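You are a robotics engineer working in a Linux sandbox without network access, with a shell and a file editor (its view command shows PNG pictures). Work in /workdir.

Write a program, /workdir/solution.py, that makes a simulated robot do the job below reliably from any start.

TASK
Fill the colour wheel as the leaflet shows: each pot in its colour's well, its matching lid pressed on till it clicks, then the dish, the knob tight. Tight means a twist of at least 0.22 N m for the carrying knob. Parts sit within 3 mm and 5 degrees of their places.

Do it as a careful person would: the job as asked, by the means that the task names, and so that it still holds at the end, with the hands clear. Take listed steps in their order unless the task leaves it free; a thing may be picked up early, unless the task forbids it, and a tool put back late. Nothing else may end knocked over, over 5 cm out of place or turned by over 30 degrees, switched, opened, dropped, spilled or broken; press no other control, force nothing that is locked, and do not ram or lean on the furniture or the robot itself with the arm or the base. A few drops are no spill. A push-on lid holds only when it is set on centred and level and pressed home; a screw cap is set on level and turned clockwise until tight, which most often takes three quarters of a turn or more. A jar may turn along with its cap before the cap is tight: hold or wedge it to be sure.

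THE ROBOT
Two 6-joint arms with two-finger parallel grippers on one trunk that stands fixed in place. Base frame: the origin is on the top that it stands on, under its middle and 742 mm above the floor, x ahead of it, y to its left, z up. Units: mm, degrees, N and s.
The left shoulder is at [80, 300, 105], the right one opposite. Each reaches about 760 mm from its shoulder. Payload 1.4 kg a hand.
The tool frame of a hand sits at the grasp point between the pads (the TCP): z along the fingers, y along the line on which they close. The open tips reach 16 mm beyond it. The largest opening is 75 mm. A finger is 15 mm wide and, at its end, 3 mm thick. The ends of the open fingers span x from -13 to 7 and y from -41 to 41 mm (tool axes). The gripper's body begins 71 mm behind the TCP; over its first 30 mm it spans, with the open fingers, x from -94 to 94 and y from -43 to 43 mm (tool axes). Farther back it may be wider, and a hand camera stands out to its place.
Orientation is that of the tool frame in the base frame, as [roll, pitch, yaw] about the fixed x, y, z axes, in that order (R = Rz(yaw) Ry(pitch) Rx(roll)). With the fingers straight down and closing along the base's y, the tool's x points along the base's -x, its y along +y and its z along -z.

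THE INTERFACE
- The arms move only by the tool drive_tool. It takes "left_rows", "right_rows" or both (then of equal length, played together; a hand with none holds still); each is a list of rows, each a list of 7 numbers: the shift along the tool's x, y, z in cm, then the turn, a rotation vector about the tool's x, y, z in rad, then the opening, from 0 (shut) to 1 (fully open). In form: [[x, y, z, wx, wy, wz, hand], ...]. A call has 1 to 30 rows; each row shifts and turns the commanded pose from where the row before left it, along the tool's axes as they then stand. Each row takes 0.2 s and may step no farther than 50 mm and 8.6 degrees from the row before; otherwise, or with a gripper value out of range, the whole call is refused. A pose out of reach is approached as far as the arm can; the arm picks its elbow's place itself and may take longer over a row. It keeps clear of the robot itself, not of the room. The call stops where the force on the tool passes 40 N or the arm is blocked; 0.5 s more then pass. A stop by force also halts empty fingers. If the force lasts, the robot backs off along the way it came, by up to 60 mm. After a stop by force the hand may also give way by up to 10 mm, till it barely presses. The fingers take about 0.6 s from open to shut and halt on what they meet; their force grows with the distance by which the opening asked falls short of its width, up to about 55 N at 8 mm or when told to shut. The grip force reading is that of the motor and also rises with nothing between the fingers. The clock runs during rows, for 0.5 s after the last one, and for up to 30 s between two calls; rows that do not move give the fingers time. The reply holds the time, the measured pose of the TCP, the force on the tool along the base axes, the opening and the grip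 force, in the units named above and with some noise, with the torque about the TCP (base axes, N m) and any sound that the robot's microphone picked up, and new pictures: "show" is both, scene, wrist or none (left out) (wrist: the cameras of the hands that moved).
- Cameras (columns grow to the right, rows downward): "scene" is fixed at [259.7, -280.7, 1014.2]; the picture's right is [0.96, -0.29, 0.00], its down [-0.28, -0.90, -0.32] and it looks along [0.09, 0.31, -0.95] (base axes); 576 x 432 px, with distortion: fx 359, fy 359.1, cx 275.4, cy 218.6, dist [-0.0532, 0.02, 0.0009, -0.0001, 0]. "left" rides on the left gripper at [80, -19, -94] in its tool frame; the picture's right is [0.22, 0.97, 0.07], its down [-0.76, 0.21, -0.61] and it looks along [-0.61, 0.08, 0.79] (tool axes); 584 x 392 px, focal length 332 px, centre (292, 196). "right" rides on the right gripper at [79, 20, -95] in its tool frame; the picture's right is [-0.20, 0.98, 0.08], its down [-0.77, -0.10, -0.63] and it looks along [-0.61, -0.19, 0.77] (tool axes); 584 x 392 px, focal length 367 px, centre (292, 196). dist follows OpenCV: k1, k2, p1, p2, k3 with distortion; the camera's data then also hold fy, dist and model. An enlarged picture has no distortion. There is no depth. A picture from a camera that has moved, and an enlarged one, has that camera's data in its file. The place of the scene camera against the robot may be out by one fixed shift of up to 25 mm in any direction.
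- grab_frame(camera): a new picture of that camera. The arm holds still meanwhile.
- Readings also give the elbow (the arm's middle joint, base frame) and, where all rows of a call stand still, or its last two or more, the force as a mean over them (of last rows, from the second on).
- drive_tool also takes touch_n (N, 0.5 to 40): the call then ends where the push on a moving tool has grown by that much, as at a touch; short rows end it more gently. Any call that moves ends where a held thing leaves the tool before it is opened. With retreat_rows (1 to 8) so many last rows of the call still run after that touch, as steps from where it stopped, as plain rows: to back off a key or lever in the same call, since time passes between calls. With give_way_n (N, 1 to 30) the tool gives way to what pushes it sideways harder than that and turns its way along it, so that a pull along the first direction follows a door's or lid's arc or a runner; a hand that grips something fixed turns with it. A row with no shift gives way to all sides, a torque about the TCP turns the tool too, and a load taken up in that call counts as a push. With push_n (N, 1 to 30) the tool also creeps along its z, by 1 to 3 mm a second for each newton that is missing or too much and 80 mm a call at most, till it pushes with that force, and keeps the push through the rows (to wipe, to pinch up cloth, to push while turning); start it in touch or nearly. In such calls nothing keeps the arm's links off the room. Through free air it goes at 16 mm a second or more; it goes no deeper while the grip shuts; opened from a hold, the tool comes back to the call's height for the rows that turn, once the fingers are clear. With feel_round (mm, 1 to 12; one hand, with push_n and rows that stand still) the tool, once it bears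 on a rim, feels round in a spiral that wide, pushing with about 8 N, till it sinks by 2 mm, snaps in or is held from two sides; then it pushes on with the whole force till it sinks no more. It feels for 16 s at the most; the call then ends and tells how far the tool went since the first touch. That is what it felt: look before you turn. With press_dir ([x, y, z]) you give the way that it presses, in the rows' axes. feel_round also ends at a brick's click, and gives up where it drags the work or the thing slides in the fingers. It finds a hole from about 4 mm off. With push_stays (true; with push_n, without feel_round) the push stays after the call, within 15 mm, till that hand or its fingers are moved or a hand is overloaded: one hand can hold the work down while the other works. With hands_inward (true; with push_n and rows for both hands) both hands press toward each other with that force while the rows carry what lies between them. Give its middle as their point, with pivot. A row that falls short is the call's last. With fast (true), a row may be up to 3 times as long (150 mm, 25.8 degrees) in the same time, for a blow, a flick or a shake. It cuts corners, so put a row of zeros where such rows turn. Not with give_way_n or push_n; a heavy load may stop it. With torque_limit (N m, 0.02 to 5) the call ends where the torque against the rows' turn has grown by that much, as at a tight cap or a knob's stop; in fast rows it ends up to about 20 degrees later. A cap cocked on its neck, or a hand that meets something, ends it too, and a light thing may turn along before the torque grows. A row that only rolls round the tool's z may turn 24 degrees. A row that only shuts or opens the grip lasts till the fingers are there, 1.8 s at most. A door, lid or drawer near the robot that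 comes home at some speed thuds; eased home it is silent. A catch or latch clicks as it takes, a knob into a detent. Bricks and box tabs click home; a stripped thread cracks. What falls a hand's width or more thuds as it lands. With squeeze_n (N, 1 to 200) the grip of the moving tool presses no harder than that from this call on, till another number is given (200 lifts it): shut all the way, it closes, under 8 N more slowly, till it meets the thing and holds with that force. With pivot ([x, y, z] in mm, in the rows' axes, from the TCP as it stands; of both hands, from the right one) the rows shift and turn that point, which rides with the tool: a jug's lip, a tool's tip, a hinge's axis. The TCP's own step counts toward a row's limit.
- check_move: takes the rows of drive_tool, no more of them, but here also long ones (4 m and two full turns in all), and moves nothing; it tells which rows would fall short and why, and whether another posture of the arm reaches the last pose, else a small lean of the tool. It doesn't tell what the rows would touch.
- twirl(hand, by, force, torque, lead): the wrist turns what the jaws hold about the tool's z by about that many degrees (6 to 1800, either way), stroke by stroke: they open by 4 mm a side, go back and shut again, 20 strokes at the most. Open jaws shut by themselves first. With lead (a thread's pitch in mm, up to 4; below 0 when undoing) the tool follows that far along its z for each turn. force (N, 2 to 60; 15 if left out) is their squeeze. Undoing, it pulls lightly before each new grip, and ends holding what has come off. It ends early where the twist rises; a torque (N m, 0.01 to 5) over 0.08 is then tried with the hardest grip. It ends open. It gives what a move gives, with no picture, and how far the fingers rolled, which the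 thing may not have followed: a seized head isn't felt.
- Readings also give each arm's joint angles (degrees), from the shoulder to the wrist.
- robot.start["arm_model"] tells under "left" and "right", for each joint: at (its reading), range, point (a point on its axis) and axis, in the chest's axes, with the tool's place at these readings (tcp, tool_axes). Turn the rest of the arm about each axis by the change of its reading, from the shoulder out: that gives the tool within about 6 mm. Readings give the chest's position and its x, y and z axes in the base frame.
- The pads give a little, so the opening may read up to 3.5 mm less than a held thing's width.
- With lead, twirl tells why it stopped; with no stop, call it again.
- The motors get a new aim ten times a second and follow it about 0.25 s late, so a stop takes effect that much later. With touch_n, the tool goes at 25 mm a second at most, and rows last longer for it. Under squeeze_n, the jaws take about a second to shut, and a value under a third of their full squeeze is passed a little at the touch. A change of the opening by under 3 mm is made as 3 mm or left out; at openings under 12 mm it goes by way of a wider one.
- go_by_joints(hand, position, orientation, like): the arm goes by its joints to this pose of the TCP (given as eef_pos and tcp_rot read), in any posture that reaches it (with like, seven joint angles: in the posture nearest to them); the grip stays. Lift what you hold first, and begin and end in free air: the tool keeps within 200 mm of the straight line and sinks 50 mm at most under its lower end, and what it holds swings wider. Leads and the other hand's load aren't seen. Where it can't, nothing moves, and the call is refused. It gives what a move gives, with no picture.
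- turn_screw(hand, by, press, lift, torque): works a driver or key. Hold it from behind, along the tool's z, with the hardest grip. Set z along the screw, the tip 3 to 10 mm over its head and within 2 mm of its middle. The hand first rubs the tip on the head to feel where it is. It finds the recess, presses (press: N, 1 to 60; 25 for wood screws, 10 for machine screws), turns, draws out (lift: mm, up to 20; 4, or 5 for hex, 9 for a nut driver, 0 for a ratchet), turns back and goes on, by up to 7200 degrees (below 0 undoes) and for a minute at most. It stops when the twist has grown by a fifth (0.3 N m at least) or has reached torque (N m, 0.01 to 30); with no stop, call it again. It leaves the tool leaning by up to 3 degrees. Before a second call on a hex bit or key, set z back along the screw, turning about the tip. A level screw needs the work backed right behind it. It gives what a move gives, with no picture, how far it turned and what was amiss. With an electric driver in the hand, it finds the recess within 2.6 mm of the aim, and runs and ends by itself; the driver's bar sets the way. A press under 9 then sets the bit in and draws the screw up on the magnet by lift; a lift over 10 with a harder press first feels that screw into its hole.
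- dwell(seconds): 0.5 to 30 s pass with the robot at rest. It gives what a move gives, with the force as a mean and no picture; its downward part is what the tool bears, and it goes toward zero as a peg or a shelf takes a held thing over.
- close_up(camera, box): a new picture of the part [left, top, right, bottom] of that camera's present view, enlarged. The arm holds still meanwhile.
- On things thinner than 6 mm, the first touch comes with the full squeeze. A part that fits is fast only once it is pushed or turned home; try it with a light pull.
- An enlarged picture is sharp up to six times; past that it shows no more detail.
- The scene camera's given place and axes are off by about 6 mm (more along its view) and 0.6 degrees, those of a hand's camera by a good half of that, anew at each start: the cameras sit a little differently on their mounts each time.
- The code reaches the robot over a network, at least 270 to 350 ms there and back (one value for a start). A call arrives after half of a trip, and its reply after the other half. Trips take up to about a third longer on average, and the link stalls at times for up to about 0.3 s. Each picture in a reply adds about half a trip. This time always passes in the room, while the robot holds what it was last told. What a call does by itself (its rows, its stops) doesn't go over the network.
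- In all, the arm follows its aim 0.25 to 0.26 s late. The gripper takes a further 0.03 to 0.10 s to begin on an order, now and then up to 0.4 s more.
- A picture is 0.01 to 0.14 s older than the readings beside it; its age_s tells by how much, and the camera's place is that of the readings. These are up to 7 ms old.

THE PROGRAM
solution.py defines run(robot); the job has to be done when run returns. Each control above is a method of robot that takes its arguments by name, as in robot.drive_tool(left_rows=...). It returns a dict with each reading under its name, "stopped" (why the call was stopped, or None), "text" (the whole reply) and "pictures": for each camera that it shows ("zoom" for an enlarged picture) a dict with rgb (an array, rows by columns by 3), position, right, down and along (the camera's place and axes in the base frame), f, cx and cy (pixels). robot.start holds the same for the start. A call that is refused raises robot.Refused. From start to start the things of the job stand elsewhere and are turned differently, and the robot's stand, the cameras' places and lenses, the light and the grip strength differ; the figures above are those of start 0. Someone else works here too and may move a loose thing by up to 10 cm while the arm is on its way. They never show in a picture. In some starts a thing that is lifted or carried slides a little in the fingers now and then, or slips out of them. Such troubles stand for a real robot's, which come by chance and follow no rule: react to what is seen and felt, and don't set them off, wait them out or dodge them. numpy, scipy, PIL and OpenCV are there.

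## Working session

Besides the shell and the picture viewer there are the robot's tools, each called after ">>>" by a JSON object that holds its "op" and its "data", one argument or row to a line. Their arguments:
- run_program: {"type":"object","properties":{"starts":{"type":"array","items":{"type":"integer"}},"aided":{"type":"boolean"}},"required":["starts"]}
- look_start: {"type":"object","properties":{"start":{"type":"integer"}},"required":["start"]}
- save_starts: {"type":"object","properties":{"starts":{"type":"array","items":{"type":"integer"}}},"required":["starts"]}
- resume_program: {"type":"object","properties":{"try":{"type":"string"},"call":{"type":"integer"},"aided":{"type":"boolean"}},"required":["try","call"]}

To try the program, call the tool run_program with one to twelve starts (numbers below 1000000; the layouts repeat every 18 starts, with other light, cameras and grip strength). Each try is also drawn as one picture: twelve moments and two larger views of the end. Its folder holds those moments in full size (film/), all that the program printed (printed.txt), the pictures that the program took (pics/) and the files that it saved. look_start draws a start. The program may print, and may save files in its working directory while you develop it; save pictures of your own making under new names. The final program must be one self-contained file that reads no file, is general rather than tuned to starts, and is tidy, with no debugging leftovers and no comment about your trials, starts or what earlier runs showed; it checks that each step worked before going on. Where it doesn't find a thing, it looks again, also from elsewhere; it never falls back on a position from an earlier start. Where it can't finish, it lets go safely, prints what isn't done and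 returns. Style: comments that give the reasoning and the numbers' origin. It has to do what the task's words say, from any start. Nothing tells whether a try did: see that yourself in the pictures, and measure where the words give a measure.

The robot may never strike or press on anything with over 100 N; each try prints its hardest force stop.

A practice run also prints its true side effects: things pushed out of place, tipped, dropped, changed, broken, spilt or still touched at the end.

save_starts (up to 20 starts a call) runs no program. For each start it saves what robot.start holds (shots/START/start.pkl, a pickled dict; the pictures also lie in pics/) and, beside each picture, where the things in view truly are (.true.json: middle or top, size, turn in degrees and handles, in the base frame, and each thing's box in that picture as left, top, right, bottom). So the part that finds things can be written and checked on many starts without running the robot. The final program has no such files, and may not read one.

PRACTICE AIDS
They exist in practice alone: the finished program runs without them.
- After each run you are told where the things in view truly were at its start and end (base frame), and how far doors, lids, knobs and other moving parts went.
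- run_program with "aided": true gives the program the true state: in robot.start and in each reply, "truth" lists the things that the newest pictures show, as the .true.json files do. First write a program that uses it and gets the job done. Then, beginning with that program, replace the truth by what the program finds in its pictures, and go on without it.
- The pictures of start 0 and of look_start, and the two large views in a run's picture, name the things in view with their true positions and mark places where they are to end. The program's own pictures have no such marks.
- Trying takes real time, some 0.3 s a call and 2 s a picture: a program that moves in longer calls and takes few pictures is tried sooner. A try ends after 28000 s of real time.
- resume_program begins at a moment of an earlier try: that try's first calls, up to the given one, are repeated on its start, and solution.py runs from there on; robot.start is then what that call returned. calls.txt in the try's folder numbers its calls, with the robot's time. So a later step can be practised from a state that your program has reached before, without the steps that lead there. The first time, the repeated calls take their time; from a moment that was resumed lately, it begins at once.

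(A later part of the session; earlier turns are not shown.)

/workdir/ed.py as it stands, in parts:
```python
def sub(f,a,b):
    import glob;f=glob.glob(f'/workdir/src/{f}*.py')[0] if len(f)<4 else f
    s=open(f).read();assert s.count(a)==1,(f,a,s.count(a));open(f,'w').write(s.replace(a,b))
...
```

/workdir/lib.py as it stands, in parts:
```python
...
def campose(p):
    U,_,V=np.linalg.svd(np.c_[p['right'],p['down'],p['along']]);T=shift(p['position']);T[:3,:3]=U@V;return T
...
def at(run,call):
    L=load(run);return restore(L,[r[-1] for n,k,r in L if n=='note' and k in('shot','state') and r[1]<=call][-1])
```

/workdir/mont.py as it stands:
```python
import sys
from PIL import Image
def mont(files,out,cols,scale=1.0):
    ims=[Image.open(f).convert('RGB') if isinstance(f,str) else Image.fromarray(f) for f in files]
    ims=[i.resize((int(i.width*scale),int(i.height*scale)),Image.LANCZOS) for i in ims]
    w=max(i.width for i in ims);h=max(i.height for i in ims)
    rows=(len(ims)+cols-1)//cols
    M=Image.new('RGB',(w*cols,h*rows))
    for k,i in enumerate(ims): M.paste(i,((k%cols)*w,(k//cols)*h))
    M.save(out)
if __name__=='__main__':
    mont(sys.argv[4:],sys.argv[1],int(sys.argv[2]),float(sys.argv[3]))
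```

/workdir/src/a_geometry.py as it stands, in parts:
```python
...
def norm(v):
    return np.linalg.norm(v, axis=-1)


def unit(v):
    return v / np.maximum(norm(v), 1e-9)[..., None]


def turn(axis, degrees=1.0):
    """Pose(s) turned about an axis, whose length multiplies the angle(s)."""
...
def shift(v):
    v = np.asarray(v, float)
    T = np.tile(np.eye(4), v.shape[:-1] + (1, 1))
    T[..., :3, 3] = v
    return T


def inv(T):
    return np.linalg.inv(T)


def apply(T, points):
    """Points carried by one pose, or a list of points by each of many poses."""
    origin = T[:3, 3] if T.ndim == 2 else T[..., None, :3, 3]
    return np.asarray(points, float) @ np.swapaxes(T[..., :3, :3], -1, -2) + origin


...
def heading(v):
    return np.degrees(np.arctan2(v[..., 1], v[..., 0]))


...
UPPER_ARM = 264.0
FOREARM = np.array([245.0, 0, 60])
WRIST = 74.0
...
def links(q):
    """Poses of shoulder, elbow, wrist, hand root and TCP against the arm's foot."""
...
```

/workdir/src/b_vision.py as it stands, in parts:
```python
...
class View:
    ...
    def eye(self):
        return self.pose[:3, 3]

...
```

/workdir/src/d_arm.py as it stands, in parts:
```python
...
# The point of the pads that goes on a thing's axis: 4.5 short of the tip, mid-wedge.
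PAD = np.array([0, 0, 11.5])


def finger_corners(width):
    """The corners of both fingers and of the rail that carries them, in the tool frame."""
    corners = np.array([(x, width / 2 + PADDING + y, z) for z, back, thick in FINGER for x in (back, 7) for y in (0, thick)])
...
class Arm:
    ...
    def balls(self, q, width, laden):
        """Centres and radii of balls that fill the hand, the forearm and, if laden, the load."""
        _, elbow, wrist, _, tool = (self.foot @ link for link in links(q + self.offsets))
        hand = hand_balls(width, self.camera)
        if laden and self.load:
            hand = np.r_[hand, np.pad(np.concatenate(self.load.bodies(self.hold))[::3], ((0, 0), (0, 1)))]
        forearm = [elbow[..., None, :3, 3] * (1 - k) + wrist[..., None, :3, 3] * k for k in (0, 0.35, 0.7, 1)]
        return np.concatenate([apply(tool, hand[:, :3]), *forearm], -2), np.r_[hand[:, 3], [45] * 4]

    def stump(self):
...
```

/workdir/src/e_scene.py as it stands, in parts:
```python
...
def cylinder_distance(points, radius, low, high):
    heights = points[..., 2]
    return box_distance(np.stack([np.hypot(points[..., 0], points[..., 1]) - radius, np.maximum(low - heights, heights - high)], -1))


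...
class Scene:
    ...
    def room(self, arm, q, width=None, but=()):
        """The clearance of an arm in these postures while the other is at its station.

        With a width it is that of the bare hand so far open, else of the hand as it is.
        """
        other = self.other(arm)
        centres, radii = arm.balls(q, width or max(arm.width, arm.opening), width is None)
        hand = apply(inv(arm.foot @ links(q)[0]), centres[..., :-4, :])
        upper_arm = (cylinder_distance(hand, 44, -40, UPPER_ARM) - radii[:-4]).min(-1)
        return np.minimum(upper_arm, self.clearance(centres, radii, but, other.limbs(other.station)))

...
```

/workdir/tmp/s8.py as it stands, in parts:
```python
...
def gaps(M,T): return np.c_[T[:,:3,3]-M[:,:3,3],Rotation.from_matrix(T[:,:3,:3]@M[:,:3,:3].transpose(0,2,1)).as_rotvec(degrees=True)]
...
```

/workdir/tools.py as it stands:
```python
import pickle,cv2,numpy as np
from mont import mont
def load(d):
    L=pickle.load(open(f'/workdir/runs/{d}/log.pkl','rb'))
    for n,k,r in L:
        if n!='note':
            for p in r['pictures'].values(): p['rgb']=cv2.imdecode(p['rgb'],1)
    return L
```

```bash
cd /workdir && cat src/h_skills.py src/i_job.py src/dev.py
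```

```text
# ---------------------------------------------------------------------------
# Taking and putting. Each approach is corrected from a close look, so that only the
# last centimetres rest on the arm's readings.
# ---------------------------------------------------------------------------

ATTEMPTS = 14


def measure_hold(scene, arm, picture):
    """Finds how the load sits in the hand. Between the pads it can slide and pitch, but little else.

    As a rule it has stayed put, and the picture only refines what is known.
    """
    view = scene.unblocked(arm.view(picture, past_fingers=False), arm.load, arm.held)
    view.pose = arm.camera
    guess = shift(-arm.hold[1, 3] * Y) @ arm.hold
    fits = [fit(arm.load.outline, [view], guess, [0.7, 0.3, 0.7, 0.3, 0.4, 0.3], 3)]
    fits += [fit(arm.load.outline, [view], nudge(guess, np.r_[0, 0, 0, pitch * Y]), [4, 0.7, 4, 2, 8, 2], reach)
             for pitch, reach in ((0, 3), (0, 10), (-12, 8), (12, 8))]
    merits = [convincing(met, seen) - 0.1 * (k > 0) for k, (_, met, seen) in enumerate(fits)]
    hold = fits[np.argmax(merits)][0]
    note("   hold", gap(arm.hold, hold), np.argmax(merits), np.round(merits, 2).tolist())
    if max(merits) > 0.35 and view.sees(arm.load.bodies(hold)[0]).mean() > 0.6:
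        arm.hold = arm.load.squared(view.behind(finger_corners(arm.width), 5), hold)
    shot("hold", view, [(arm.load, hold)])


def take(scene, thing):
    """Shuts a hand on a thing, and gives its arm. The grasp is planned anew from a look just above it."""
    arm, tool, _ = plan_carry(scene, thing)
    try:
        for _ in range(4):
            travel(scene, arm, arm.posture(raised(tool, HOVER)))
            view = arm.look()
            scene.refresh(view)
            shot("hover", view, [(t, t.pose) for t in scene.standing_about()])
            if thing.pose is None:
                raise Trouble(f"the {thing.name} is not where it was")
            arm, tool, _ = plan_carry(scene, thing)
            away = gap(arm.tool, raised(tool, HOVER))
            if arm is view.arm and norm(away[:3]) < 20 and norm(away[3:]) < 12:
                come_down(arm, thing, tool)
                shut_on(arm, thing)
                return arm
        raise Trouble(f"the {thing.name} could not be made out")
    except Trouble:
        arm.shunned.append(arm.posture(tool))
        raise


def come_down(arm, thing, tool):
    """Lowers the fingers round a thing, 8 mm clear of it."""
    note(" take", thing.name, arm.side, arm.posture(tool).round(), "pitch", angle(tool[:3, 0], Z) - 90, "lean", angle(tool[:3, 1], thing.pose[:3, 2]) - 90, "tilt", angle(thing.pose[:3, 2], Z))
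    arm.opening = thing.width + 16 + abs(angle(tool[:3, 1], thing.pose[:3, 2]) - 90) / 4
    arm.line(raised(tool, 28), rest=1)
    # 8 N is the least push that stands out from the joints' friction.
    stopped = arm.line(raised(tool, 24), raised(tool, 1), pace=5, touch_n=8)["stopped"]
    if arm.tool[2, 3] > tool[2, 3] + (4 if stopped else 8):
        raise Trouble(f"the fingers met something on the way down to the {thing.name}")
    note("   down", gap(tool, arm.tool))
    arm.settle(tool[:3, 3], 1.2)


def shut_on(arm, thing):
    arm.fingers(0)
    note("   shut", arm.width, thing.width)
    if not -5 < arm.width - thing.width < 4:
        raise Trouble(f"the fingers missed the {thing.name}")
    arm.load, arm.hold, arm.clicks = thing, inv(arm.tool) @ thing.pose, 0
    thing.lose()


def let_go(arm, pose):
    """Opens the fingers a little and draws them off the load, which is left in this pose."""
    thing, arm.load = arm.load, None
    thing.pose, thing.fallen = pose, False
    arm.fingers(thing.width + 10)
    top = raised(arm.tool, HOVER)
    arm.line(top)
    if norm(gap(arm.tool, top)[:3]) > 6:
        arm.line(top)
    arm.fingers(WIDEST)


def sight_load(scene, arm):
    """Measures the load and what it goes onto in one picture."""
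    thing, picture = arm.load, arm.picture()
    measure_hold(scene, arm, picture)
    if thing is scene.dish and norm((arm.held - thing.place)[:2, 3]) < 50:
        return  # from here the dish hides the whole wheel
    view = arm.view(picture)
    if find_wheel(scene, view) > 25:
        raise Trouble("the wheel has been moved")
    # A pot has 1.4 mm of play in its well, and the dish 0.5 on the post.
    base = thing.base
    if base is scene.dish or (base is not scene.wheel and (arm.held - thing.place)[2, 3] > 25):
        pose, merit = scene.measure_together([base], view, [4, 4, 1, 0.6, 0.6, 1], 4)
        note("   base", gap(base.place, pose), merit)
        shot("base", scene.unblocked(view, base, pose), [(base, pose)])
        if merit > 0.3:
            base.pose = pose


def sight_past_dish(scene, arm):
    """Over the wheel the dish blinds the camera, so the wheel is sighted from beside it first."""
    view = arm.look()
    steps = np.concatenate([distance * AROUND[::2] for distance in (70, 95, 120)])
    postures = arm.posture(shift(steps) @ arm.tool)
    rim = apply(scene.wheel.pose, 100 * AROUND + 40 * Z)
    shown = np.array([view.sees(rim - step).mean() for step in steps])
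    costs = norm(steps) / 100 + shortfall(shown, 0.5, 0.1)
    costs += shortfall(leeway(postures), 5, 1) + shortfall(scene.room(arm, postures), 20, 3)
    note("  aside", steps[costs.argmin()], shown[costs.argmin()], costs.min())
    arm.line(shift(steps[costs.argmin()]) @ arm.tool, rest=1, show="wrist")
    sight_load(scene, arm)
    arm.line(nudge(arm.held, misfit(arm, Dish.ENTRY + 25)) @ inv(arm.hold), rest=1, show="wrist")


def misfit(arm, height=0.0):
    """The step that would bring the load level and centred, this high over its place."""
    goal, period = arm.load.place @ shift(height * Z), arm.load.PERIOD
    turning = np.degrees(np.cross(arm.held[:3, 2], goal[:3, 2]))
    if period:
        turning[2] = (heading(goal[:3, 0]) - heading(arm.held[:3, 0]) + period / 2) % period - period / 2
    return np.r_[(goal - arm.held)[:3, 3], turning]


def sight_line(arm):
    """The direction from the camera to the load."""
    return unit((arm.held - arm.tool @ arm.camera)[:3, 3])


def poise(scene, arm, attempt):
    """Brings the load level, just over its place.

    With each attempt the aim winds farther out, mostly along the line of sight, in which the camera errs most.
    """
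    thing = arm.load
    entry = thing.ENTRY * thing.scale
    sight_load(scene, arm)
    if norm(misfit(arm)[3:]) > 2.2 or norm(misfit(arm, entry)[:3]) > 18:
        arm.line(nudge(arm.held, misfit(arm, entry + 12)) @ inv(arm.hold), pace=5, rest=1, show="wrist")
        sight_load(scene, arm)
        note("  levelled", -misfit(arm, entry + 12))
    ahead = unit(sight_line(arm) * [1, 1, 0])
    along, across, _ = 0.85 * np.sqrt(max(attempt - 1, 0)) * spoke(137.5 * attempt)
    aim = along * ahead + across * np.cross(Z, ahead) * (1 if thing is scene.dish else 0.3)
    for height in (6, 5, 4):
        arm.shift_by(misfit(arm, entry + height)[:3] + aim, show="wrist")
        sight_load(scene, arm)
        if norm((misfit(arm)[:3] + aim)[:2]) < 1.1:
            break
    note("  poised", attempt, uvz(arm, entry), aim @ ahead)


def insert(scene, arm):
    """Lowers the load lightly, and tells whether it sank into its place. If not, it is lifted again."""
    arm.press(4, 5 + int(-misfit(arm)[2] / 3), show="wrist")
    sight_load(scene, arm)
    offset, ray = -misfit(arm)[:3], sight_line(arm)
    # A picture tells distance along the line of sight only to about 3 mm, so the height
    # is also taken where that line passes the place.
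    abreast = offset[2] - ray[2] * (offset[:2] @ ray[:2]) / (ray[:2] @ ray[:2])
    note("  peck", uvz(arm), "seen", abreast, arm.force)
    if arm.clicks or ((offset[2] + abreast) / 2 < 4.3 and norm(offset[:2]) < 6):
        return True
    arm.line(shift(max(misfit(arm, arm.load.ENTRY + 13)[2], 10) * Z) @ arm.tool, pace=4, rest=1, show="wrist")
    return False


def start_thread(scene, arm):
    """The same for the knob. It sinks by a mere 2 mm, so a small turn and a light pull tell whether it is on."""
    above = arm.tool
    arm.press(3, 8, swung(above, arm.held[:3, 3], -4 * np.arange(1, 8)))
    low = arm.tool[2, 3]
    note("  set on", uvz(arm), arm.force)
    arm.press(-4, 6)
    note("  pulled", arm.tool[2, 3] - low, uvz(arm), arm.force)
    if arm.tool[2, 3] < low + 5:
        arm.press(1, 5)
        return True
    arm.line(shift(6 * Z) @ above, rest=1, show="wrist")
    return False


def carry(scene, arm, anew=False):
    """Sets the load on its place or, if this grasp won't do for that, leaves it on a free spot."""
    thing = arm.load
    _, tool, pose = plan_carry(scene, thing, arm, anew)
    note(" put", thing.name, "final" if thing.is_on(pose) else pose[:3, 3], arm.posture(tool).round())
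    if not thing.is_on(pose):
        travel(scene, arm, arm.posture(shift(HOVER * Z) @ tool))
        arm.line(shift(12 * Z) @ tool, pace=5, touch_n=8)
        arm.press(4, 5 + int((arm.held - pose)[2, 3] / 1.5))
        note("  set down", gap(pose, arm.held)[:3], arm.force)
        if arm.held[2, 3] > pose[2, 3] + 9:
            scene.blocked.append(pose[:3, 3])
            raise Trouble(f"something is in the {thing.name}'s way on the mat")
        return let_go(arm, level(arm.held) if angle(pose[:3, 2], Z) < 45 else arm.held)
    travel(scene, arm, arm.posture(shift(max(HOVER, thing.ENTRY + 28) * Z) @ tool))
    if thing is scene.dish:
        sight_past_dish(scene, arm)
    for attempt in range(ATTEMPTS):
        poise(scene, arm, attempt)
        if (start_thread if thing is scene.knob else insert)(scene, arm):
            return
    raise Trouble(f"the {thing.name} did not go in")


def press_home(arm):
    """Such lids take up to 25 N; the robot stops at 40."""
    for force in (30, 35):
        if not arm.clicks:
            arm.bear_down(force)
    if not arm.clicks:
        raise Trouble(f"the {arm.load.name} did not click")


def arc(scene, arm, centre, step, count):
    """Up to count postures round the knob, step degrees apart, as far as the arm can go."""
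    postures = arm.posture(swung(arm.tool, centre, step * np.arange(count + 1)))
    spare = np.min([leeway(postures) - 4, postures[:, 2] - 48, scene.room(arm, postures, WIDEST, [scene.knob]) - 3], 0)
    return postures[:np.argmax(np.r_[spare < min(spare[0], 0), True])]


def tighten(scene, arm, idle):
    """Turns on by 2 degrees at a time while the knob resists. Tells whether it got tight.

    idle is the twist that is read while it turns freely. Once seated, it takes 0.024 N m more for
    each degree; 0.30 N m is the 0.22 asked for and as much as the reading wavers.
    """
    postures = arc(scene, arm, arm.held[:3, 3], -2, 25)
    slack = 0
    for before, after in zip(postures, postures[1:]):
        arm.send([before, after, after, after])
        note("  twist", arm.twist - idle, arm.width)
        slack = slack + 1 if arm.twist < idle + 0.08 else 0
        if arm.twist > idle + 0.30 or slack > 5:
            break
    return arm.twist > idle + 0.30


def screw(scene, arm):
    """Turns the knob down, which takes some six turns, stroke by stroke until it is tight."""
    knob = arm.load
    grasp, height, idle = inv(arm.hold), knob.REST, [0.08]
    for _ in range(50):
        start, centre = arm.tool, arm.held[:3, 3]
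        stopped = arm.play(arc(scene, arm, centre, -5, 29), torque_limit=0.2)["stopped"]
        note("  stroke", gap(start, arm.tool)[5], arm.force, arm.twist, arm.width, "wheel", heading(scene.wheel.pose[:3, 0]))
        if stopped or arm.twist > np.median(idle) + 0.12:
            if tighten(scene, arm, np.median(idle)):
                return
        else:
            idle.append(arm.twist)
        height = max(0, height + 1.25 * gap(start, arm.tool)[5] / 360)  # the pitch of an M8 thread
        knob.pose, arm.load = knob.place @ shift(height * Z), None
        arm.fingers(WIDEST)
        back = arc(scene, arm, centre, 6.5, 22)
        arm.play([*back, back[-1]], show="wrist")
        find_wheel(scene, arm.look())
        knob.pose = knob.place @ shift(height * Z)
        tool = knob.pose @ turn(Z, heading(arm.tool[:3, 1]) - heading((knob.pose @ grasp)[:3, 1])) @ grasp
        arm.line(tool, rest=1)
        arm.settle(tool[:3, 3], 2)
        shut_on(arm, knob)
        arm.hold = inv(grasp)
    raise Trouble("the knob did not get tight")


def leave(scene, arm):
    """Lets go of the load in its place, and looks whether it stays there."""
    thing = arm.load
    thing.home = True
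    let_go(arm, thing.place)
    view = arm.look()
    try:
        find_wheel(scene, view)
        if sits(scene, thing, view):
            return
    except Trouble:
        pass  # other views follow
    if inspect(scene, [thing]):
        thing.lose()
        raise Trouble(f"the {thing.name} does not sit in its place")


# ---------------------------------------------------------------------------
# The job.
# ---------------------------------------------------------------------------


def holder(scene):
    return next((arm for arm in scene.arms if arm.load), None)


def back_off(scene):
    """After a trouble: raises a hand that is down among the things, and opens it if it is empty."""
    for arm in scene.arms:
        # A knob on its thread or a lid that has clicked would lift what it sits on.
        if arm.load and (arm.clicks or (arm.load is scene.knob and scene.knob.is_on(arm.held))):
            continue
        if scene.room(arm, arm.q[None])[0] < 20:
            if not arm.load:
                arm.fingers(max(arm.width + 8, 50))
            arm.shift_by(30 * Z, pace=6)
        if not arm.load and arm.opening < WIDEST:
            arm.fingers(WIDEST)


def advance(scene, thing, anew):
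    """Takes a thing on from wherever it is: home, or to a spot from which it can be taken better."""
    arm = holder(scene)
    if not arm:
        if thing.pose is None:
            search(scene, thing)
        if thing.is_on(thing.pose) and not thing.REST:
            thing.home = True
            return
        arm, anew = take(scene, thing), False
        if not thing.is_on(arm.held):
            arm.line(raised(arm.tool, HOVER))
            measure_hold(scene, arm, arm.picture())
    if not (arm.clicks or thing.is_on(arm.held)):
        carry(scene, arm, anew)
    if arm.load in scene.lids:
        press_home(arm)
    if arm.load is scene.knob:
        screw(scene, arm)
    if arm.load:
        leave(scene, arm)


def bring_home(scene, thing):
    for arm in scene.arms:
        arm.shunned = []
    failures = 0  # with the present grasp
    for _ in range(10):
        try:
            advance(scene, thing, anew=failures > 1)
        except Trouble as trouble:
            print(f"Trying again, as {trouble}.")
            note("TROUBLE", trouble)
            back_off(scene)
        failures = failures + 1 if holder(scene) else 0
        if thing.home:
            return
    raise Trouble(f"the {thing.name} could not be put in its place")


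def assemble(scene):
    """The leaflet's steps. Each kind of part is looked over once more before the next covers it."""
    for things in (scene.pots, scene.lids, [scene.dish], [scene.knob]):
        for _ in range(3):
            for thing in things:
                bring_home(scene, thing)
            things = inspect(scene, things)
            for thing in things:
                thing.lose()
            if not things:
                break
        else:
            raise Trouble(f"the {things[0].name} does not stay in its place")


def clear_away(scene):
    """Puts down what is still held, and parks the arms."""
    for _ in range(3):
        try:
            arm = holder(scene)
            if arm and arm.load.is_on(arm.held):
                let_go(arm, arm.held)
            elif arm:
                carry(scene, arm, anew=True)
            return travel(scene, max(scene.arms, key=lambda arm: norm(arm.q - PARKED)), PARKED)
        except Trouble:
            back_off(scene)


def run(robot):
    scene = Scene([Arm(robot, side) for side in ("left", "right")])
    try:
        survey(scene)
        assemble(scene)
        print("The colour wheel is filled and its knob is tight.")
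    except Trouble as trouble:
        print(f"Stopped, as {trouble}. Not done: {', '.join(part.name for part in scene.parts if not part.home)}.")
    clear_away(scene)

import pickle, traceback, builtins, time, re, os
class Log:
    def __init__(s,robot): s.r=robot;s.start=robot.start;s.Refused=robot.Refused;s.log=[];s.n=0;s.t=0;s.add('start',{},robot.start)
    def add(s,n,k,r):
        r=dict(r);r['pictures']={c:{**p,'rgb':cv2.imencode('.png',p['rgb'])[1]} for c,p in r.get('pictures',{}).items()};r['call']=s.n
        s.t=r.get('time_s',s.t)
        s.log.append((n,k,r))
    def __getattr__(s,n):
        if n.startswith('__'): raise AttributeError(n)
        def f(**k):
            if _S: snapshot('call',_S[-1],0)
            s.n+=1;r=getattr(s.r,n)(**k);s.add(n,k,r);return r
        return f
    def note(s,k,v): s.log.append(('note',k,v))
    def save(s): pickle.dump(s.log,open('log.pkl','wb'))
np.set_printoptions(precision=1,suppress=True,linewidth=200)
_job=run
def note(*a):
    with open('notes.txt','a') as f: print(f'[{LOG.n} {LOG.t:.0f}s]',*[round(float(x),2) if isinstance(x,(float,np.floating)) else re.sub(r'\s+',' ',str(x)) if isinstance(x,np.ndarray) else x for x in a],file=f)
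def keep(k,v): LOG.note(k,v)
def tell(r):
    extra=[l for l in r['text'].split('\n') if l.strip() and not re.match(r'(time_s|left_|right_|chest|truth|\w+ joints allow)',l)]
    if extra: note('    >',re.sub(r'the force on the tool changed by as much as was asked; the commanded pose now lies on the row.s line, as far along as the tool got','TOUCH',' | '.join(extra))[:330])
_S=[]
_init=Scene.__init__
def _i(s,arms): _init(s,arms);_S.append(s)
Scene.__init__=_i
def state(S):
    return dict(scene={k:v for k,v in S.__dict__.items() if k in('mat','mat_half','wall','stand')},
      arms=[{**{k:v for k,v in a.__dict__.items() if k not in('robot','load','pictures')},'load':a.load.name if a.load else None} for a in S.arms],
      things=[{k:v for k,v in t.__dict__.items() if k!='base'} for t in [S.wheel]+S.parts])
def snapshot(name,S,views): keep('state',(name,LOG.n,copy.deepcopy(state(S))))
def shot(name,view,items):
    keep('shot',(name,LOG.n,view.pose,np.packbits(view.clear>.5),[(t.name,T) for t,T in items],copy.deepcopy(state(_S[-1]))))
def resumed(robot):
    st,first=pickle.loads(RESUME);now=robot.start;robot.start={**first,**now,'pictures':first['pictures']};robot.log[0][2]['arm_model']=first['arm_model']
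    robot.log[0][2]['pictures']={c:{**p,'rgb':cv2.imencode('.png',p['rgb'])[1]} for c,p in first['pictures'].items()}
    S=Scene([Arm(robot,h) for h in('left','right')]);S.__dict__.update(st['scene']);by={t.name:t for t in [S.wheel]+S.parts}
    for t,d in zip([S.wheel]+S.parts,st['things']): t.__dict__.update({k:v for k,v in d.items() if k!='seat' and not(k=='tint' and t is S.knob)})
    for a,d in zip(S.arms,st['arms']): q=a.q;a.__dict__.update(d);a.load=by.get(d['load']);a.pictures={};note('resumed',a.q-q);a.q=q
    return S
def run(robot):
    global LOG
    LOG=Log(robot)
    try: _job(LOG)
    except Exception: note(traceback.format_exc());print('CRASH',traceback.format_exc()[-200:])
    finally: note('cpu',time.process_time());snapshot('end',_S[-1],0);LOG.save()
def zoom(arm,thing,pose):
    c=View(LOG.start['pictures'][arm.side],arm.tool@arm.camera,1).pixels(thing.middle(pose)).round().astype(int).tolist()
    if not isinstance(thing,Dish): arm.robot.close_up(camera=arm.side,box=[c[0]-110,max(c[1]-110,0),c[0]+110,c[1]+85]);keep('zoom',(LOG.n,arm.side,thing.name,pose))
def uvz(a,h=0):
    ahead=unit(sight_line(a)*[1,1,0]);B=np.array([ahead,np.cross(Z,ahead),Z]);m=-misfit(a,h);return np.r_[B@m[:3],(B@m[3:])[:2]]
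```

```bash
cd /workdir && cat lib.py ed.py | head -120; ls runs | tail -30; ls runs/043_start105 runs/043_start105/film; ls tmp/c*.pkl | head -30; cat tmp/s44.py
```

```text
import sys,glob,pickle,os,time;sys.path[:0]=['/workdir']
from tools import *
for _f in sorted(glob.glob('/workdir/src/[a-z]_*.py')): exec(compile(open(_f).read(),_f,'exec'))
np.set_printoptions(precision=2,suppress=True,linewidth=190)
def note(*a): print(*[round(float(x),2) if isinstance(x,(float,np.floating)) else x for x in a])
def keep(*a): pass
def runof(s): return [d.split('/')[-1] for d in sorted(glob.glob(f'/workdir/runs/0[01][901]_start{s}'))][0]
def campose(p):
    U,_,V=np.linalg.svd(np.c_[p['right'],p['down'],p['along']]);T=shift(p['position']);T[:3,:3]=U@V;return T
def draw(view,items,k=2,crop=None):
    im=cv2.resize(np.clip(view.rgb*(.75+.25*view.clear[...,None]),0,255).astype('u1'),None,fx=k,fy=k,interpolation=cv2.INTER_CUBIC)
    for it in items:
        if isinstance(it,tuple):
            t,T=it;at,px,n,ok=view.find(t.outline(apply(inv(T),view.eye)),T,.8);P=apply(T,at);ok=ok&(norm(view.pixels(P)-px)<1)
        else: P=it;ok=[2]*len(P)
        for u,o in zip(view.pixels(P),ok): cv2.circle(im,tuple(int(x) for x in np.round(((u+.5)*k-.5)*4)),5,[(255,0,0),(0,255,0),(0,255,255)][int(o)],-1,cv2.LINE_AA,2)
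    if crop is not None:
        u=(view.pixels(crop[0])*k).astype(int);r=crop[1];im=np.pad(im,((r,r),(r,r),(0,0)));u=np.clip(u,0,[im.shape[1]-2*r,im.shape[0]-2*r]);im=im[u[1]:u[1]+2*r,u[0]:u[0]+2*r]
    return np.ascontiguousarray(im)
def label(im,s): cv2.putText(im,s,(3,14),0,.5,(255,255,0),1,cv2.LINE_AA);return im
def tell(r): pass
def shot(*a): pass
def snapshot(*a): pass
class _R: pass
def restore(L,st):
    rb=_R();rb.start=L[0][2];S=Scene([Arm(rb,h) for h in('left','right')]);S.__dict__.update(st['scene']);S.by={t.name:t for t in [S.wheel]+S.parts}
    for t,d in zip([S.wheel]+S.parts,st['things']): t.__dict__.update({k:v for k,v in copy.deepcopy(d).items() if k!='seat'})
    for a,d in zip(S.arms,st['arms']): a.__dict__.update(d);a.load=S.by.get(d['load'])
    return S
def shots(run,names=None,calls=None):
    """yields (name,call,scene,view,items,picture) of logged shot()s"""
    L=load(run);pics={r['call']:list(r['pictures'].items())[0] for n,k,r in L[1:] if n!='note' and r['pictures']}
    for n,k,r in L:
        if n=='note' and k=='shot':
            name,call,pose,clear,items,st=r
            if (names and name not in names) or (calls and call not in calls): continue
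            S=restore(L,st);side,p=pics[max(c for c in pics if c<=call)];a=S.arms[side=='right'];v=View(p,pose,a.balance);v.arm=a;v.clear=np.unpackbits(clear)[:v.clear.size].reshape(v.clear.shape).astype('f4')
            yield name,call,S,v,[(S.by[t],T) for t,T in items],p
def survey_views(run,which='survey'):
    L=load(run);name,call,st=[r for n,k,r in L if n=='note' and k=='state' and r[0]==which][0];S=restore(L,st);V=[]
    for n,k,r in L[1:]:
        if n!='note' and r['pictures'] and r['call']<=call:
            side,p=list(r['pictures'].items())[0];a=S.arms[side=='right'];a.read(r);V.append(a.view(p))
    for a in S.arms: a.q=PARKED
    return S,V
def planimg(S,V,h=0,step=1.5):
    P=plan_grid(np.arange(-330,330,step),np.arange(-520,520,step),h);tot=0;c=1e-9
    for v in V:
        px=v.pixels(P);w=(sample(v.clear,px)*np.cos(np.radians(angle(v.eye-P,Z)))**14)[...,None];tot=tot+w*sample(v.rgb,px);c=c+w
    im=np.clip(tot/c,0,255).astype('u1');f=lambda p:(int((p[1]+520)/step),int((p[0]+330)/step))
    cv2.polylines(im,[np.array([f(p) for p in apply(S.mat,np.c_[S.mat_half*[[1,1],[1,-1],[-1,-1],[-1,1]],[0]*4])])],True,(0,255,255));cv2.line(im,*[f(p) for p in apply(S.mat,[[-300,S.wall,0],[300,S.wall,0]])],(255,0,0))
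    im=np.ascontiguousarray(im[::-1,::-1])
    for t in S.standing_about():
        u=f(t.middle());u=(im.shape[1]-u[0],im.shape[0]-u[1]);cv2.putText(im,t.name[:3]+t.name[-3:][0]+' %.2f %d'%(getattr(t,'merit',0),angle(t.pose[:3,2],Z)),u,0,.35,(255,255,0),1,cv2.LINE_AA)
    return im
def at(run,call):
    L=load(run);return restore(L,[r[-1] for n,k,r in L if n=='note' and k in('shot','state') and r[1]<=call][-1])
def sub(f,a,b):
    import glob;f=glob.glob(f'/workdir/src/{f}*.py')[0] if len(f)<4 else f
    s=open(f).read();assert s.count(a)==1,(f,a,s.count(a));open(f,'w').write(s.replace(a,b))
def redef(f,name,new):
    """replace a top-level function or a method by name"""
    import glob,ast;f=glob.glob(f'/workdir/src/{f}*.py')[0];s=open(f).read();t=ast.parse(s)
    for part in name.split('.'): t=[n for n in t.body if getattr(n,'name',0)==part][0]
    L=s.split('\n');L[min([t.lineno]+[d.lineno for d in t.decorator_list])-1:t.end_lineno]=new.strip('\n').split('\n') if new else [];open(f,'w').write('\n'.join(L))
023_start10
024_start10
025_start10
026_start24
027_start24
028_start24
029_start24
030_start10
031_start10
032_start10
033_start24
034_start24
035_start24
036_start101
036_start113
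037_start105
037_start107
037_start112
037_start131
038_start10
039_start105
039_start107
039_start112
039_start131
040_start112
041_start107
042_start148
042_start149
043_start105
043_start148
runs/043_start105:
calls.txt
film
film.png
log.pkl
notes.txt
pics
printed.txt
solution.py

runs/043_start105/film:
00_0s.png
01_57s.png
02_91s.png
03_145s.png
04_242s.png
05_304s.png
06_428s.png
07_531s.png
08_728s.png
09_1013s.png
10_1139s.png
11_1302s.png
tmp/c0.pkl
tmp/c1.pkl
tmp/c10.pkl
tmp/c11.pkl
tmp/c12.pkl
tmp/c13.pkl
tmp/c14.pkl
tmp/c15.pkl
tmp/c16.pkl
tmp/c17.pkl
tmp/c2.pkl
tmp/c3.pkl
tmp/c4.pkl
tmp/c5.pkl
tmp/c6.pkl
tmp/c7.pkl
tmp/c8.pkl
tmp/c9.pkl
from lib import *
S=at('036_start113',84);t=S.by['orange pot']
def sim(S,t):
  for _ in range(4):
    t0=time.time();a,tool,stop=plan_carry(S,t);a.load=t;a.hold=inv(tool)@t.pose;t.lose();_,tl,stop=plan_carry(S,t,a);a.load=None;t.pose=stop if angle(stop[:3,2],Z)>45 or t.is_on(stop) else level(stop)
    print(a.side,a.posture(tool).round(),a.posture(tl).round(),'pitch',round(angle(tool[:3,0],Z)-90),round(angle(tl[:3,0],Z)-90),stop[:3,3].round(),'tilt',angle(stop[:3,2],Z).round(),round(time.time()-t0))
    if t.is_on(stop):break
if __name__=='__main__':
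  sim(S,t);print(S.knob.pose,S.knob.merit);sim(S,S.knob)
```

```bash
cd /workdir && cat > tmp/s58.py <<'E'
from lib import *
for r in ['036_start101','036_start113','037_start105','037_start107','037_start112','037_start131','042_start148','042_start149','043_start105']:
    S=at(r,90);print(r,[apply(inv(S.mat),a.foot[:3,3]).round() for a in S.arms],heading(S.arms[0].foot[:3,0]).round(),S.wall)
ims=[cv2.imread(f) for f in sorted(glob.glob('runs/043_start105/film/*'))];print(ims[0].shape)
cv2.imwrite('tmp/a.png',np.vstack([np.hstack(ims[0:2]),np.hstack(ims[10:12])]))
E
./py tmp/s58.py; grep -n "" runs/043_start105/notes.txt | tail -30 | cut -c1-260
```

```text
036_start101 [array([-486.,  297.,    1.]), array([-357., -289.,   -3.])] 11.0 433.0
036_start113 [array([-401.,  268.,   -7.]), array([-381., -335.,   -8.])] 2.0 433.0
037_start105 [array([-374.,  290.,   -8.]), array([-447., -313.,   -9.])] -8.0 423.0
037_start107 [array([-323.,  277.,   -6.]), array([-461., -313.,   -7.])] -13.0 421.0
037_start112 [array([-298.,  230.,   -3.]), array([-367., -373.,   -0.])] -7.0 419.0
037_start131 [array([-400.,  270.,   -9.]), array([-381., -329.,   -9.])] 2.0 433.0
042_start148 [array([-297.,  230.,   -2.]), array([-367., -375.,   -2.])] -7.0 433.0
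042_start149 [array([-400.,  272.,   -5.]), array([-382., -329.,   -8.])] 2.0 432.0
043_start105 [array([-374.,  290.,   -7.]), array([-447., -313.,  -10.])] -8.0 434.0
(400, 640, 3)
382:[404 1242s] TROUBLE the arm was stopped on its way
383:[405 1243s]     > the left forearm leant on something, up to 74 N | hardest press of base, trunk or arm so far: 105 N | stops so far: 12 | stopped in row 3 (left hand): the arm was blocked (forearm on something outside); the commanded pose is now the measu
384:[405 1243s]   plan pink pot held cost 20.37 direct inf stops 91
385:[405 1243s]  put pink pot [-140.2 124.3 6.9] [-42. -27. 162. -9. 31. 22.]
386:[406 1252s]     > the left forearm leant on something, up to 56 N | hardest press of base, trunk or arm so far: 105 N | stops so far: 13 | stopped in row 3 (left hand): the arm was blocked (forearm on something outside); the commanded pose is now the measu
387:[406 1252s] TROUBLE the arm was stopped on its way
388:[407 1253s]     > the left forearm leant on something, up to 73 N | hardest press of base, trunk or arm so far: 105 N | stops so far: 14 | stopped in row 3 (left hand): the arm was blocked (forearm on something outside); the commanded pose is now the measu
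389:[407 1253s]   plan pink pot held cost 20.36 direct inf stops 91
390:[407 1253s]  put pink pot [-140.2 124.3 6.9] [-42. -27. 162. -9. 31. 22.]
391:[408 1261s]     > the left forearm leant on something, up to 63 N | hardest press of base, trunk or arm so far: 105 N | stops so far: 15 | stopped in row 3 (left hand): the arm was blocked (forearm on something outside); the commanded pose is now the measu
392:[408 1261s] TROUBLE the arm was stopped on its way
393:[409 1263s]     > the left forearm leant on something, up to 63 N | hardest press of base, trunk or arm so far: 105 N | stops so far: 16 | stopped in row 3 (left hand): the arm was blocked (forearm on something outside); the commanded pose is now the measu
394:[409 1263s]   plan pink pot held cost 20.36 direct inf stops 91
395:[409 1263s]  put pink pot [-140.2 124.3 6.9] [-42. -27. 162. -9. 31. 22.]
396:[410 1271s]     > the left forearm leant on something, up to 56 N | hardest press of base, trunk or arm so far: 105 N | stops so far: 17 | stopped in row 3 (left hand): the arm was blocked (forearm on something outside); the commanded pose is now the measu
397:[410 1271s] TROUBLE the arm was stopped on its way
398:[411 1272s]     > the left forearm leant on something, up to 58 N | hardest press of base, trunk or arm so far: 105 N | stops so far: 18 | stopped in row 3 (left hand): the arm was blocked (forearm on something outside); the commanded pose is now the measu
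399:[411 1272s]   plan pink pot held cost 20.37 direct inf stops 91
400:[411 1272s]  put pink pot [-140.2 124.3 6.9] [-42. -27. 162. -9. 31. 22.]
401:[412 1281s]     > the left forearm leant on something, up to 58 N | hardest press of base, trunk or arm so far: 105 N | stops so far: 19 | stopped in row 3 (left hand): the arm was blocked (forearm on something outside); the commanded pose is now the measu
402:[413 1282s]     > the left forearm leant on something, up to 77 N | hardest press of base, trunk or arm so far: 105 N | stops so far: 20 | stopped in row 3 (left hand): the arm was blocked (forearm on something outside); the commanded pose is now the measu
403:[413 1282s]   plan pink pot held cost 20.36 direct inf stops 91
404:[413 1282s]  put pink pot [-140.2 124.3 6.9] [-42. -27. 162. -9. 31. 22.]
405:[414 1290s]     > the left forearm leant on something, up to 75 N | hardest press of base, trunk or arm so far: 105 N | stops so far: 21 | stopped in row 3 (left hand): the arm was blocked (forearm on something outside); the commanded pose is now the measu
406:[415 1292s]     > the left forearm leant on something, up to 60 N | hardest press of base, trunk or arm so far: 105 N | stops so far: 22 | stopped in row 3 (left hand): the arm was blocked (forearm on something outside); the commanded pose is now the measu
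407:[415 1292s]   plan pink pot held cost 20.39 direct inf stops 91
408:[415 1292s]  put pink pot [-140.2 124.3 6.9] [-42. -27. 162. -9. 31. 22.]
409:[416 1300s]     > the left forearm leant on something, up to 52 N | hardest press of base, trunk or arm so far: 105 N | stops so far: 23 | stopped in row 3 (left hand): the arm was blocked (forearm on something outside); the commanded pose is now the measu
410:[417 1302s]     > the left forearm leant on something, up to 69 N | hardest press of base, trunk or arm so far: 105 N | stops so far: 24 | stopped in row 3 (left hand): the arm was blocked (forearm on something outside); the commanded pose is now the measu
411:[417 1302s] cpu 354.3
```

View /workdir/tmp/a.png

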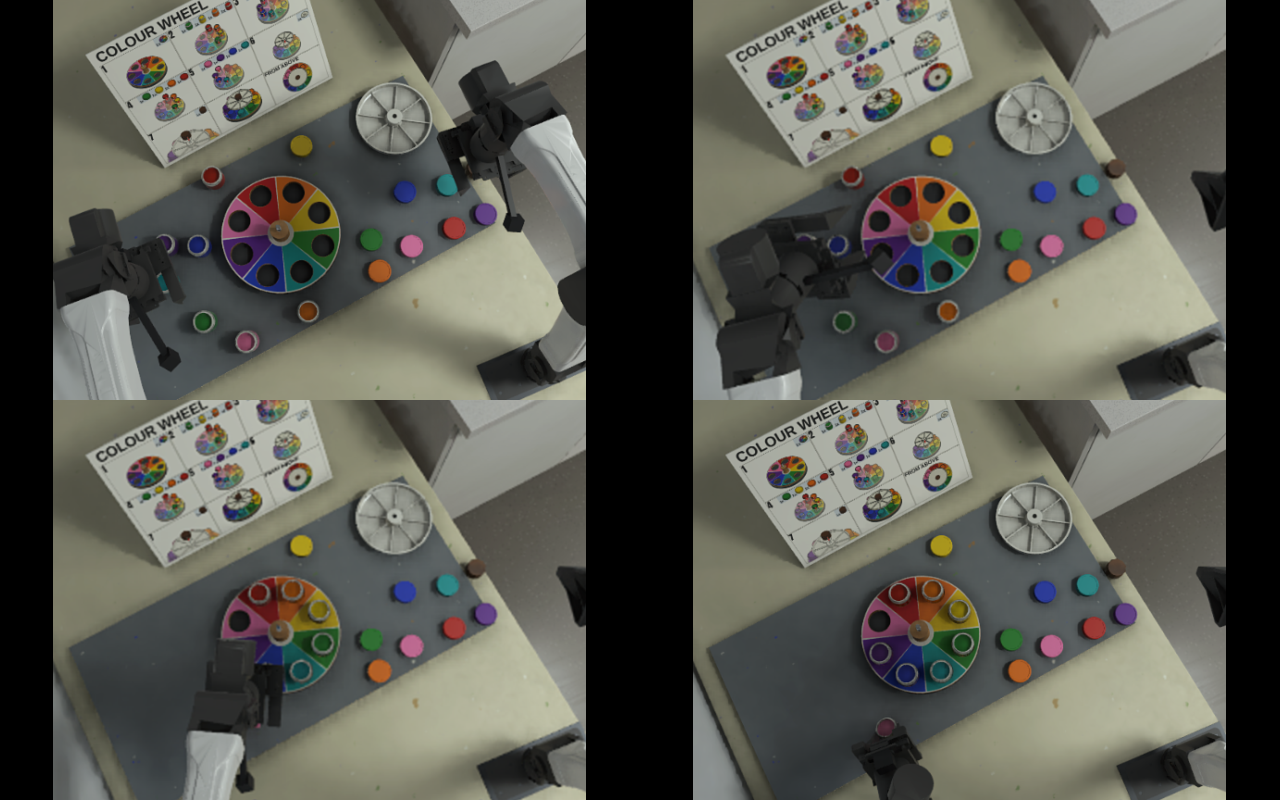

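```bash
cd /workdir && cat > tmp/e.py <<'E'
from ed import *
sub('d_','''        forearm = [elbow[..., None, :3, 3] * (1 - k) + wrist[..., None, :3, 3] * k for k in (0, 0.35, 0.7, 1)]
        return np.concatenate([apply(tool, hand[:, :3]), *forearm], -2), np.r_[hand[:, 3], [45] * 4]
''','''        centres = [apply(link, balls[:, :3]) for link, balls in ((tool, hand), (wrist, WRIST_BALLS), (elbow, FOREARM_BALLS))]
        return np.concatenate(centres, -2), np.r_[hand, WRIST_BALLS, FOREARM_BALLS][:, 3]
''')
sub('d_','''PAD = np.array([0, 0, 11.5])
''','''PAD = np.array([0, 0, 11.5])
# Balls (x, y, z, radius) that cover the links in the scene camera's pictures, in the axes of wrist and elbow.
WRIST_BALLS = np.array([(45, 0, -WRIST, 44)])
FOREARM_BALLS = np.array([(0, 0, 0, 75), (80, 0, 55, 60), (160, 0, 60, 52), (*FOREARM, 55)])
''')
sub('e_','''        hand = apply(inv(arm.foot @ links(q)[0]), centres[..., :-4, :])
        upper_arm = (cylinder_distance(hand, 44, -40, UPPER_ARM) - radii[:-4]).min(-1)
''','''        gaps = cylinder_distance(apply(inv(arm.foot @ links(q)[0]), centres), 44, -40, UPPER_ARM) - radii
        upper_arm = gaps[..., :-len(FOREARM_BALLS)].min(-1)
''')
E
./py tmp/e.py; cat > tmp/s59.py <<'E'
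from lib import *
ims=[]
for s in range(18):
    st=pickle.load(open(f'shots/{s}/start.pkl','rb'));rb=type('R',(),{})();rb.start=st
    p=st['pictures']['scene'];T=campose(p);k=1.5
    im=cv2.resize(p['rgb'],None,fx=k,fy=k);n=0
    for side in('left','right'):
        a=Arm(rb,side);c,r=a.balls(a.q,75,False)
        for cc,rr in list(zip(c,r))[-11:]:
            h=apply(inv(T),cc);u=h[:2]/h[2];d=p.get('dist',[0]*5);r2=u@u;u=u*(1+d[0]*r2+d[1]*r2*r2)*p['f']+[p['cx'],p['cy']]
            cv2.circle(im,tuple((u*k).astype(int).tolist()),int(k*rr*p['f']/h[2]),(255,255,0),1)
            if rr==75 and 20<u[0]<p['rgb'].shape[1]-20 and 20<u[1]<p['rgb'].shape[0]-20:n+=1
    print(s,n,T[:3,3],p['f'])
    ims.append((n,cv2.resize(im,(800,600))))
ims=[i for n,i in sorted(ims,key=lambda x:-x[0])][:4]
cv2.imwrite('tmp/a.png',np.vstack([np.hstack(ims[:2]),np.hstack(ims[2:])])[...,::-1])
E
./py tmp/s59.py
```

```text
0 2 [ 259.7 -280.7 1014.2] 359.0
1 1 [ 167.   144.8 1016.8] 488.5
2 2 [ -479.9 -1101.1  1105. ] 583.6
3 1 [ 242.4 -165.8 1006.9] 431.7
4 2 [ -44.9    8.8 1367.9] 566.5
5 2 [-473.6 -936.8 1259.7] 572.1
6 2 [ -82.5 -921.7  914.4] 566.5
7 1 [ 330.7 -170.4 1032.1] 378.7
8 2 [ -160.2 -1096.3  1298.7] 560.9
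9 2 [ 201.2  -46.9 1069. ] 473.0
10 2 [ -50.4 -619.  1125.1] 555.3
11 2 [ -696.5 -1319.4  1563.5] 583.6
12 2 [ 196.7  -37.5 1050.1] 413.9
13 2 [-491.1 -767.9 1410.5] 595.4
14 2 [ -808.6 -1092.2  1582.3] 572.1
15 1 [ -5.5 303.9 857.7] 533.2
16 2 [  59.  -615.  1199.1] 577.8
17 2 [-106.9 -965.6 1330.6] 589.5
```

View /workdir/tmp/a.png

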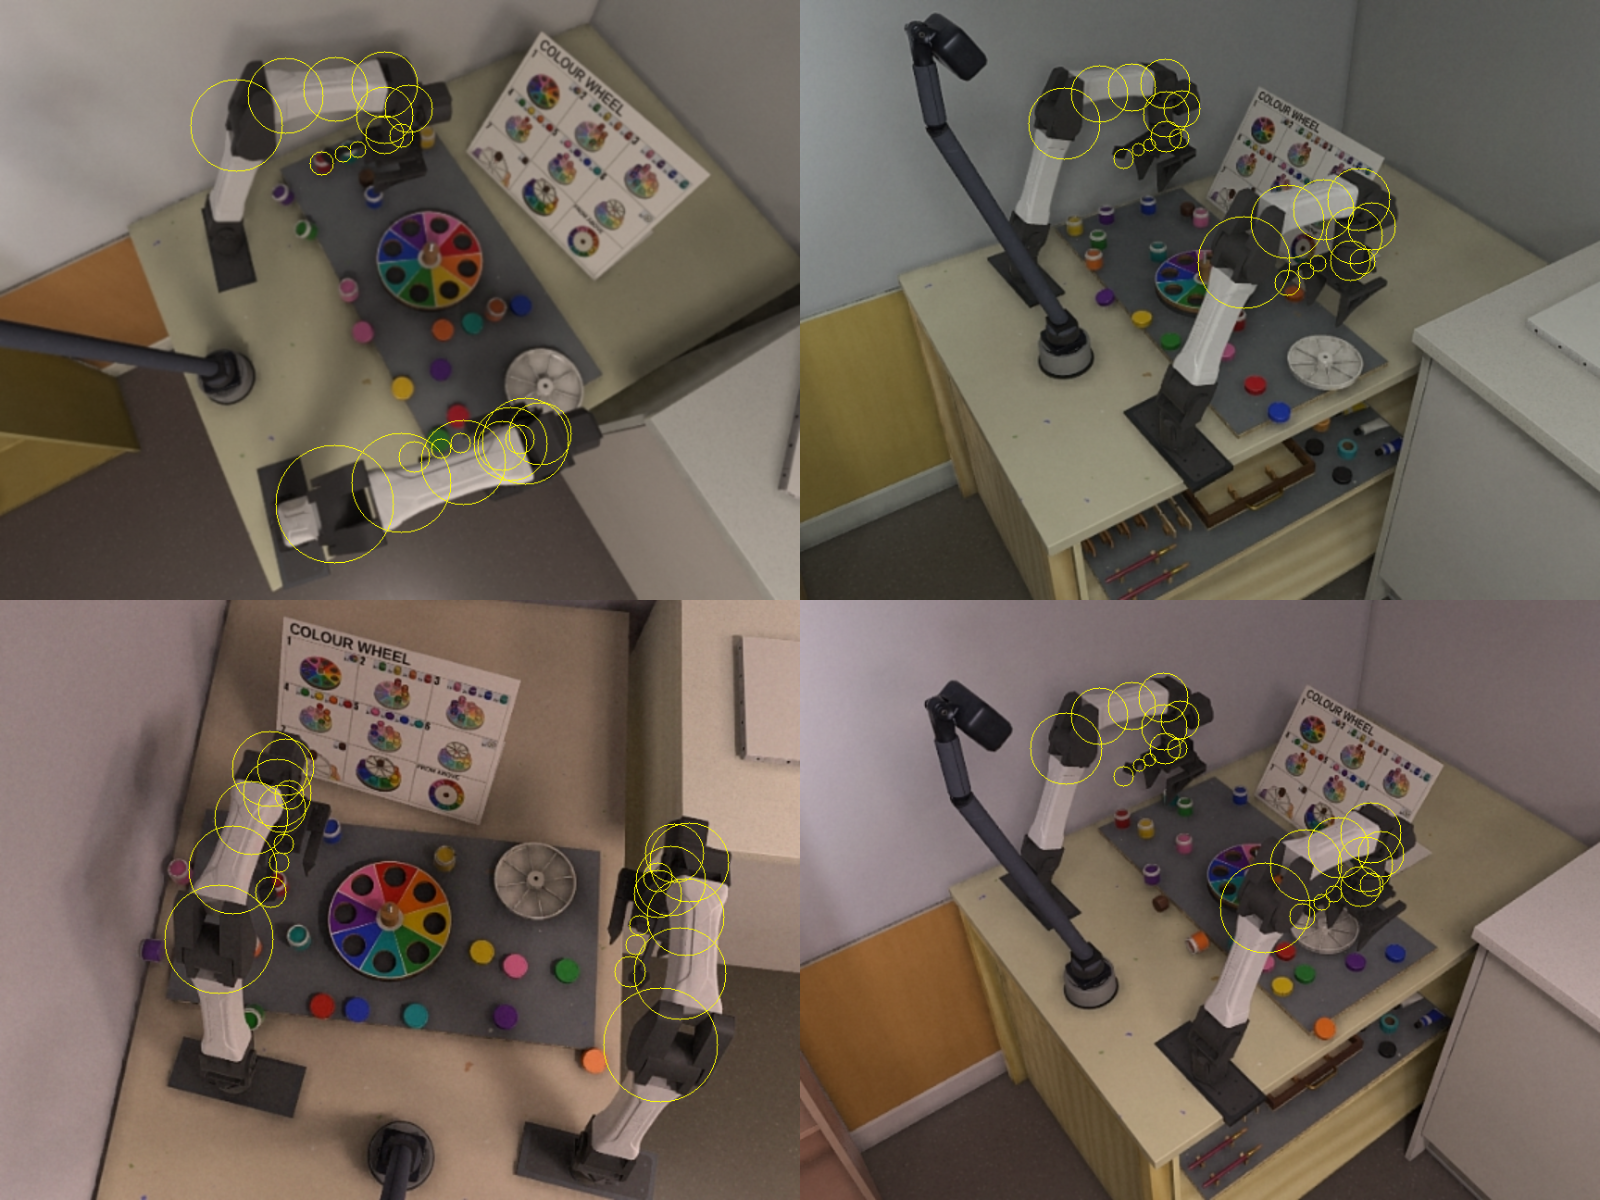

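```bash
cd /workdir && cat > tmp/s60.py <<'E'
from lib import *
import json
def ray(s,u):
    st=pickle.load(open(f'shots/{s}/start.pkl','rb'));p=st['pictures']['scene'];T=campose(p)
    tr=json.load(open(glob.glob(f'shots/{s}/pics/*scene.true.json')[0]));tr=tr if isinstance(tr,list) else tr['things']
    b=[t for t in tr if 'board' in t['name']][0];print(b,p['rgb'].shape)
    u=np.array(u)*p['rgb'].shape[1]/800;d=cv2.undistortPoints(u[None,None],np.array([[p['f'],0,p['cx']],[0,p['f'],p['cy']],[0,0,1]]),np.array(p['dist']))[0,0]
    M=shift(b.get('middle',b.get('top')))@turn(Z,(b['turn']+45)%90-45 if 'turn' in b else (b['turned']+45)%90-45)
    T=inv(M)@T;return T[:3,3],unit(T[:3,:3]@np.r_[d,1])
def tri(*R):
    A=sum(np.eye(3)-np.outer(d,d) for o,d in R);b=sum((np.eye(3)-np.outer(d,d))@o for o,d in R);x=np.linalg.solve(A,b);print(x,[norm(np.cross(x-o,d)) for o,d in R])
tri(ray(2,(615,325)),ray(5,(675,138)))
E
./py tmp/s60.py; ./py mont.py tmp/a.png 3 1 shots/{8,11,13,14,17,16}/pics/*scene.png
```

```text
Traceback (most recent call last):
  File "/workdir/tmp/s60.py", line 12, in <module>
    tri(ray(2,(615,325)),ray(5,(675,138)))
        ~~~^^^^^^^^^^^^^
  File "/workdir/tmp/s60.py", line 6, in ray
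    b=[t for t in tr if 'board' in t['name']][0];print(b,p['rgb'].shape)
      ~~~~~~~~~~~~~~~~~~~~~~~~~~~~~~~~~~~~~~~^^^
IndexError: list index out of range
```

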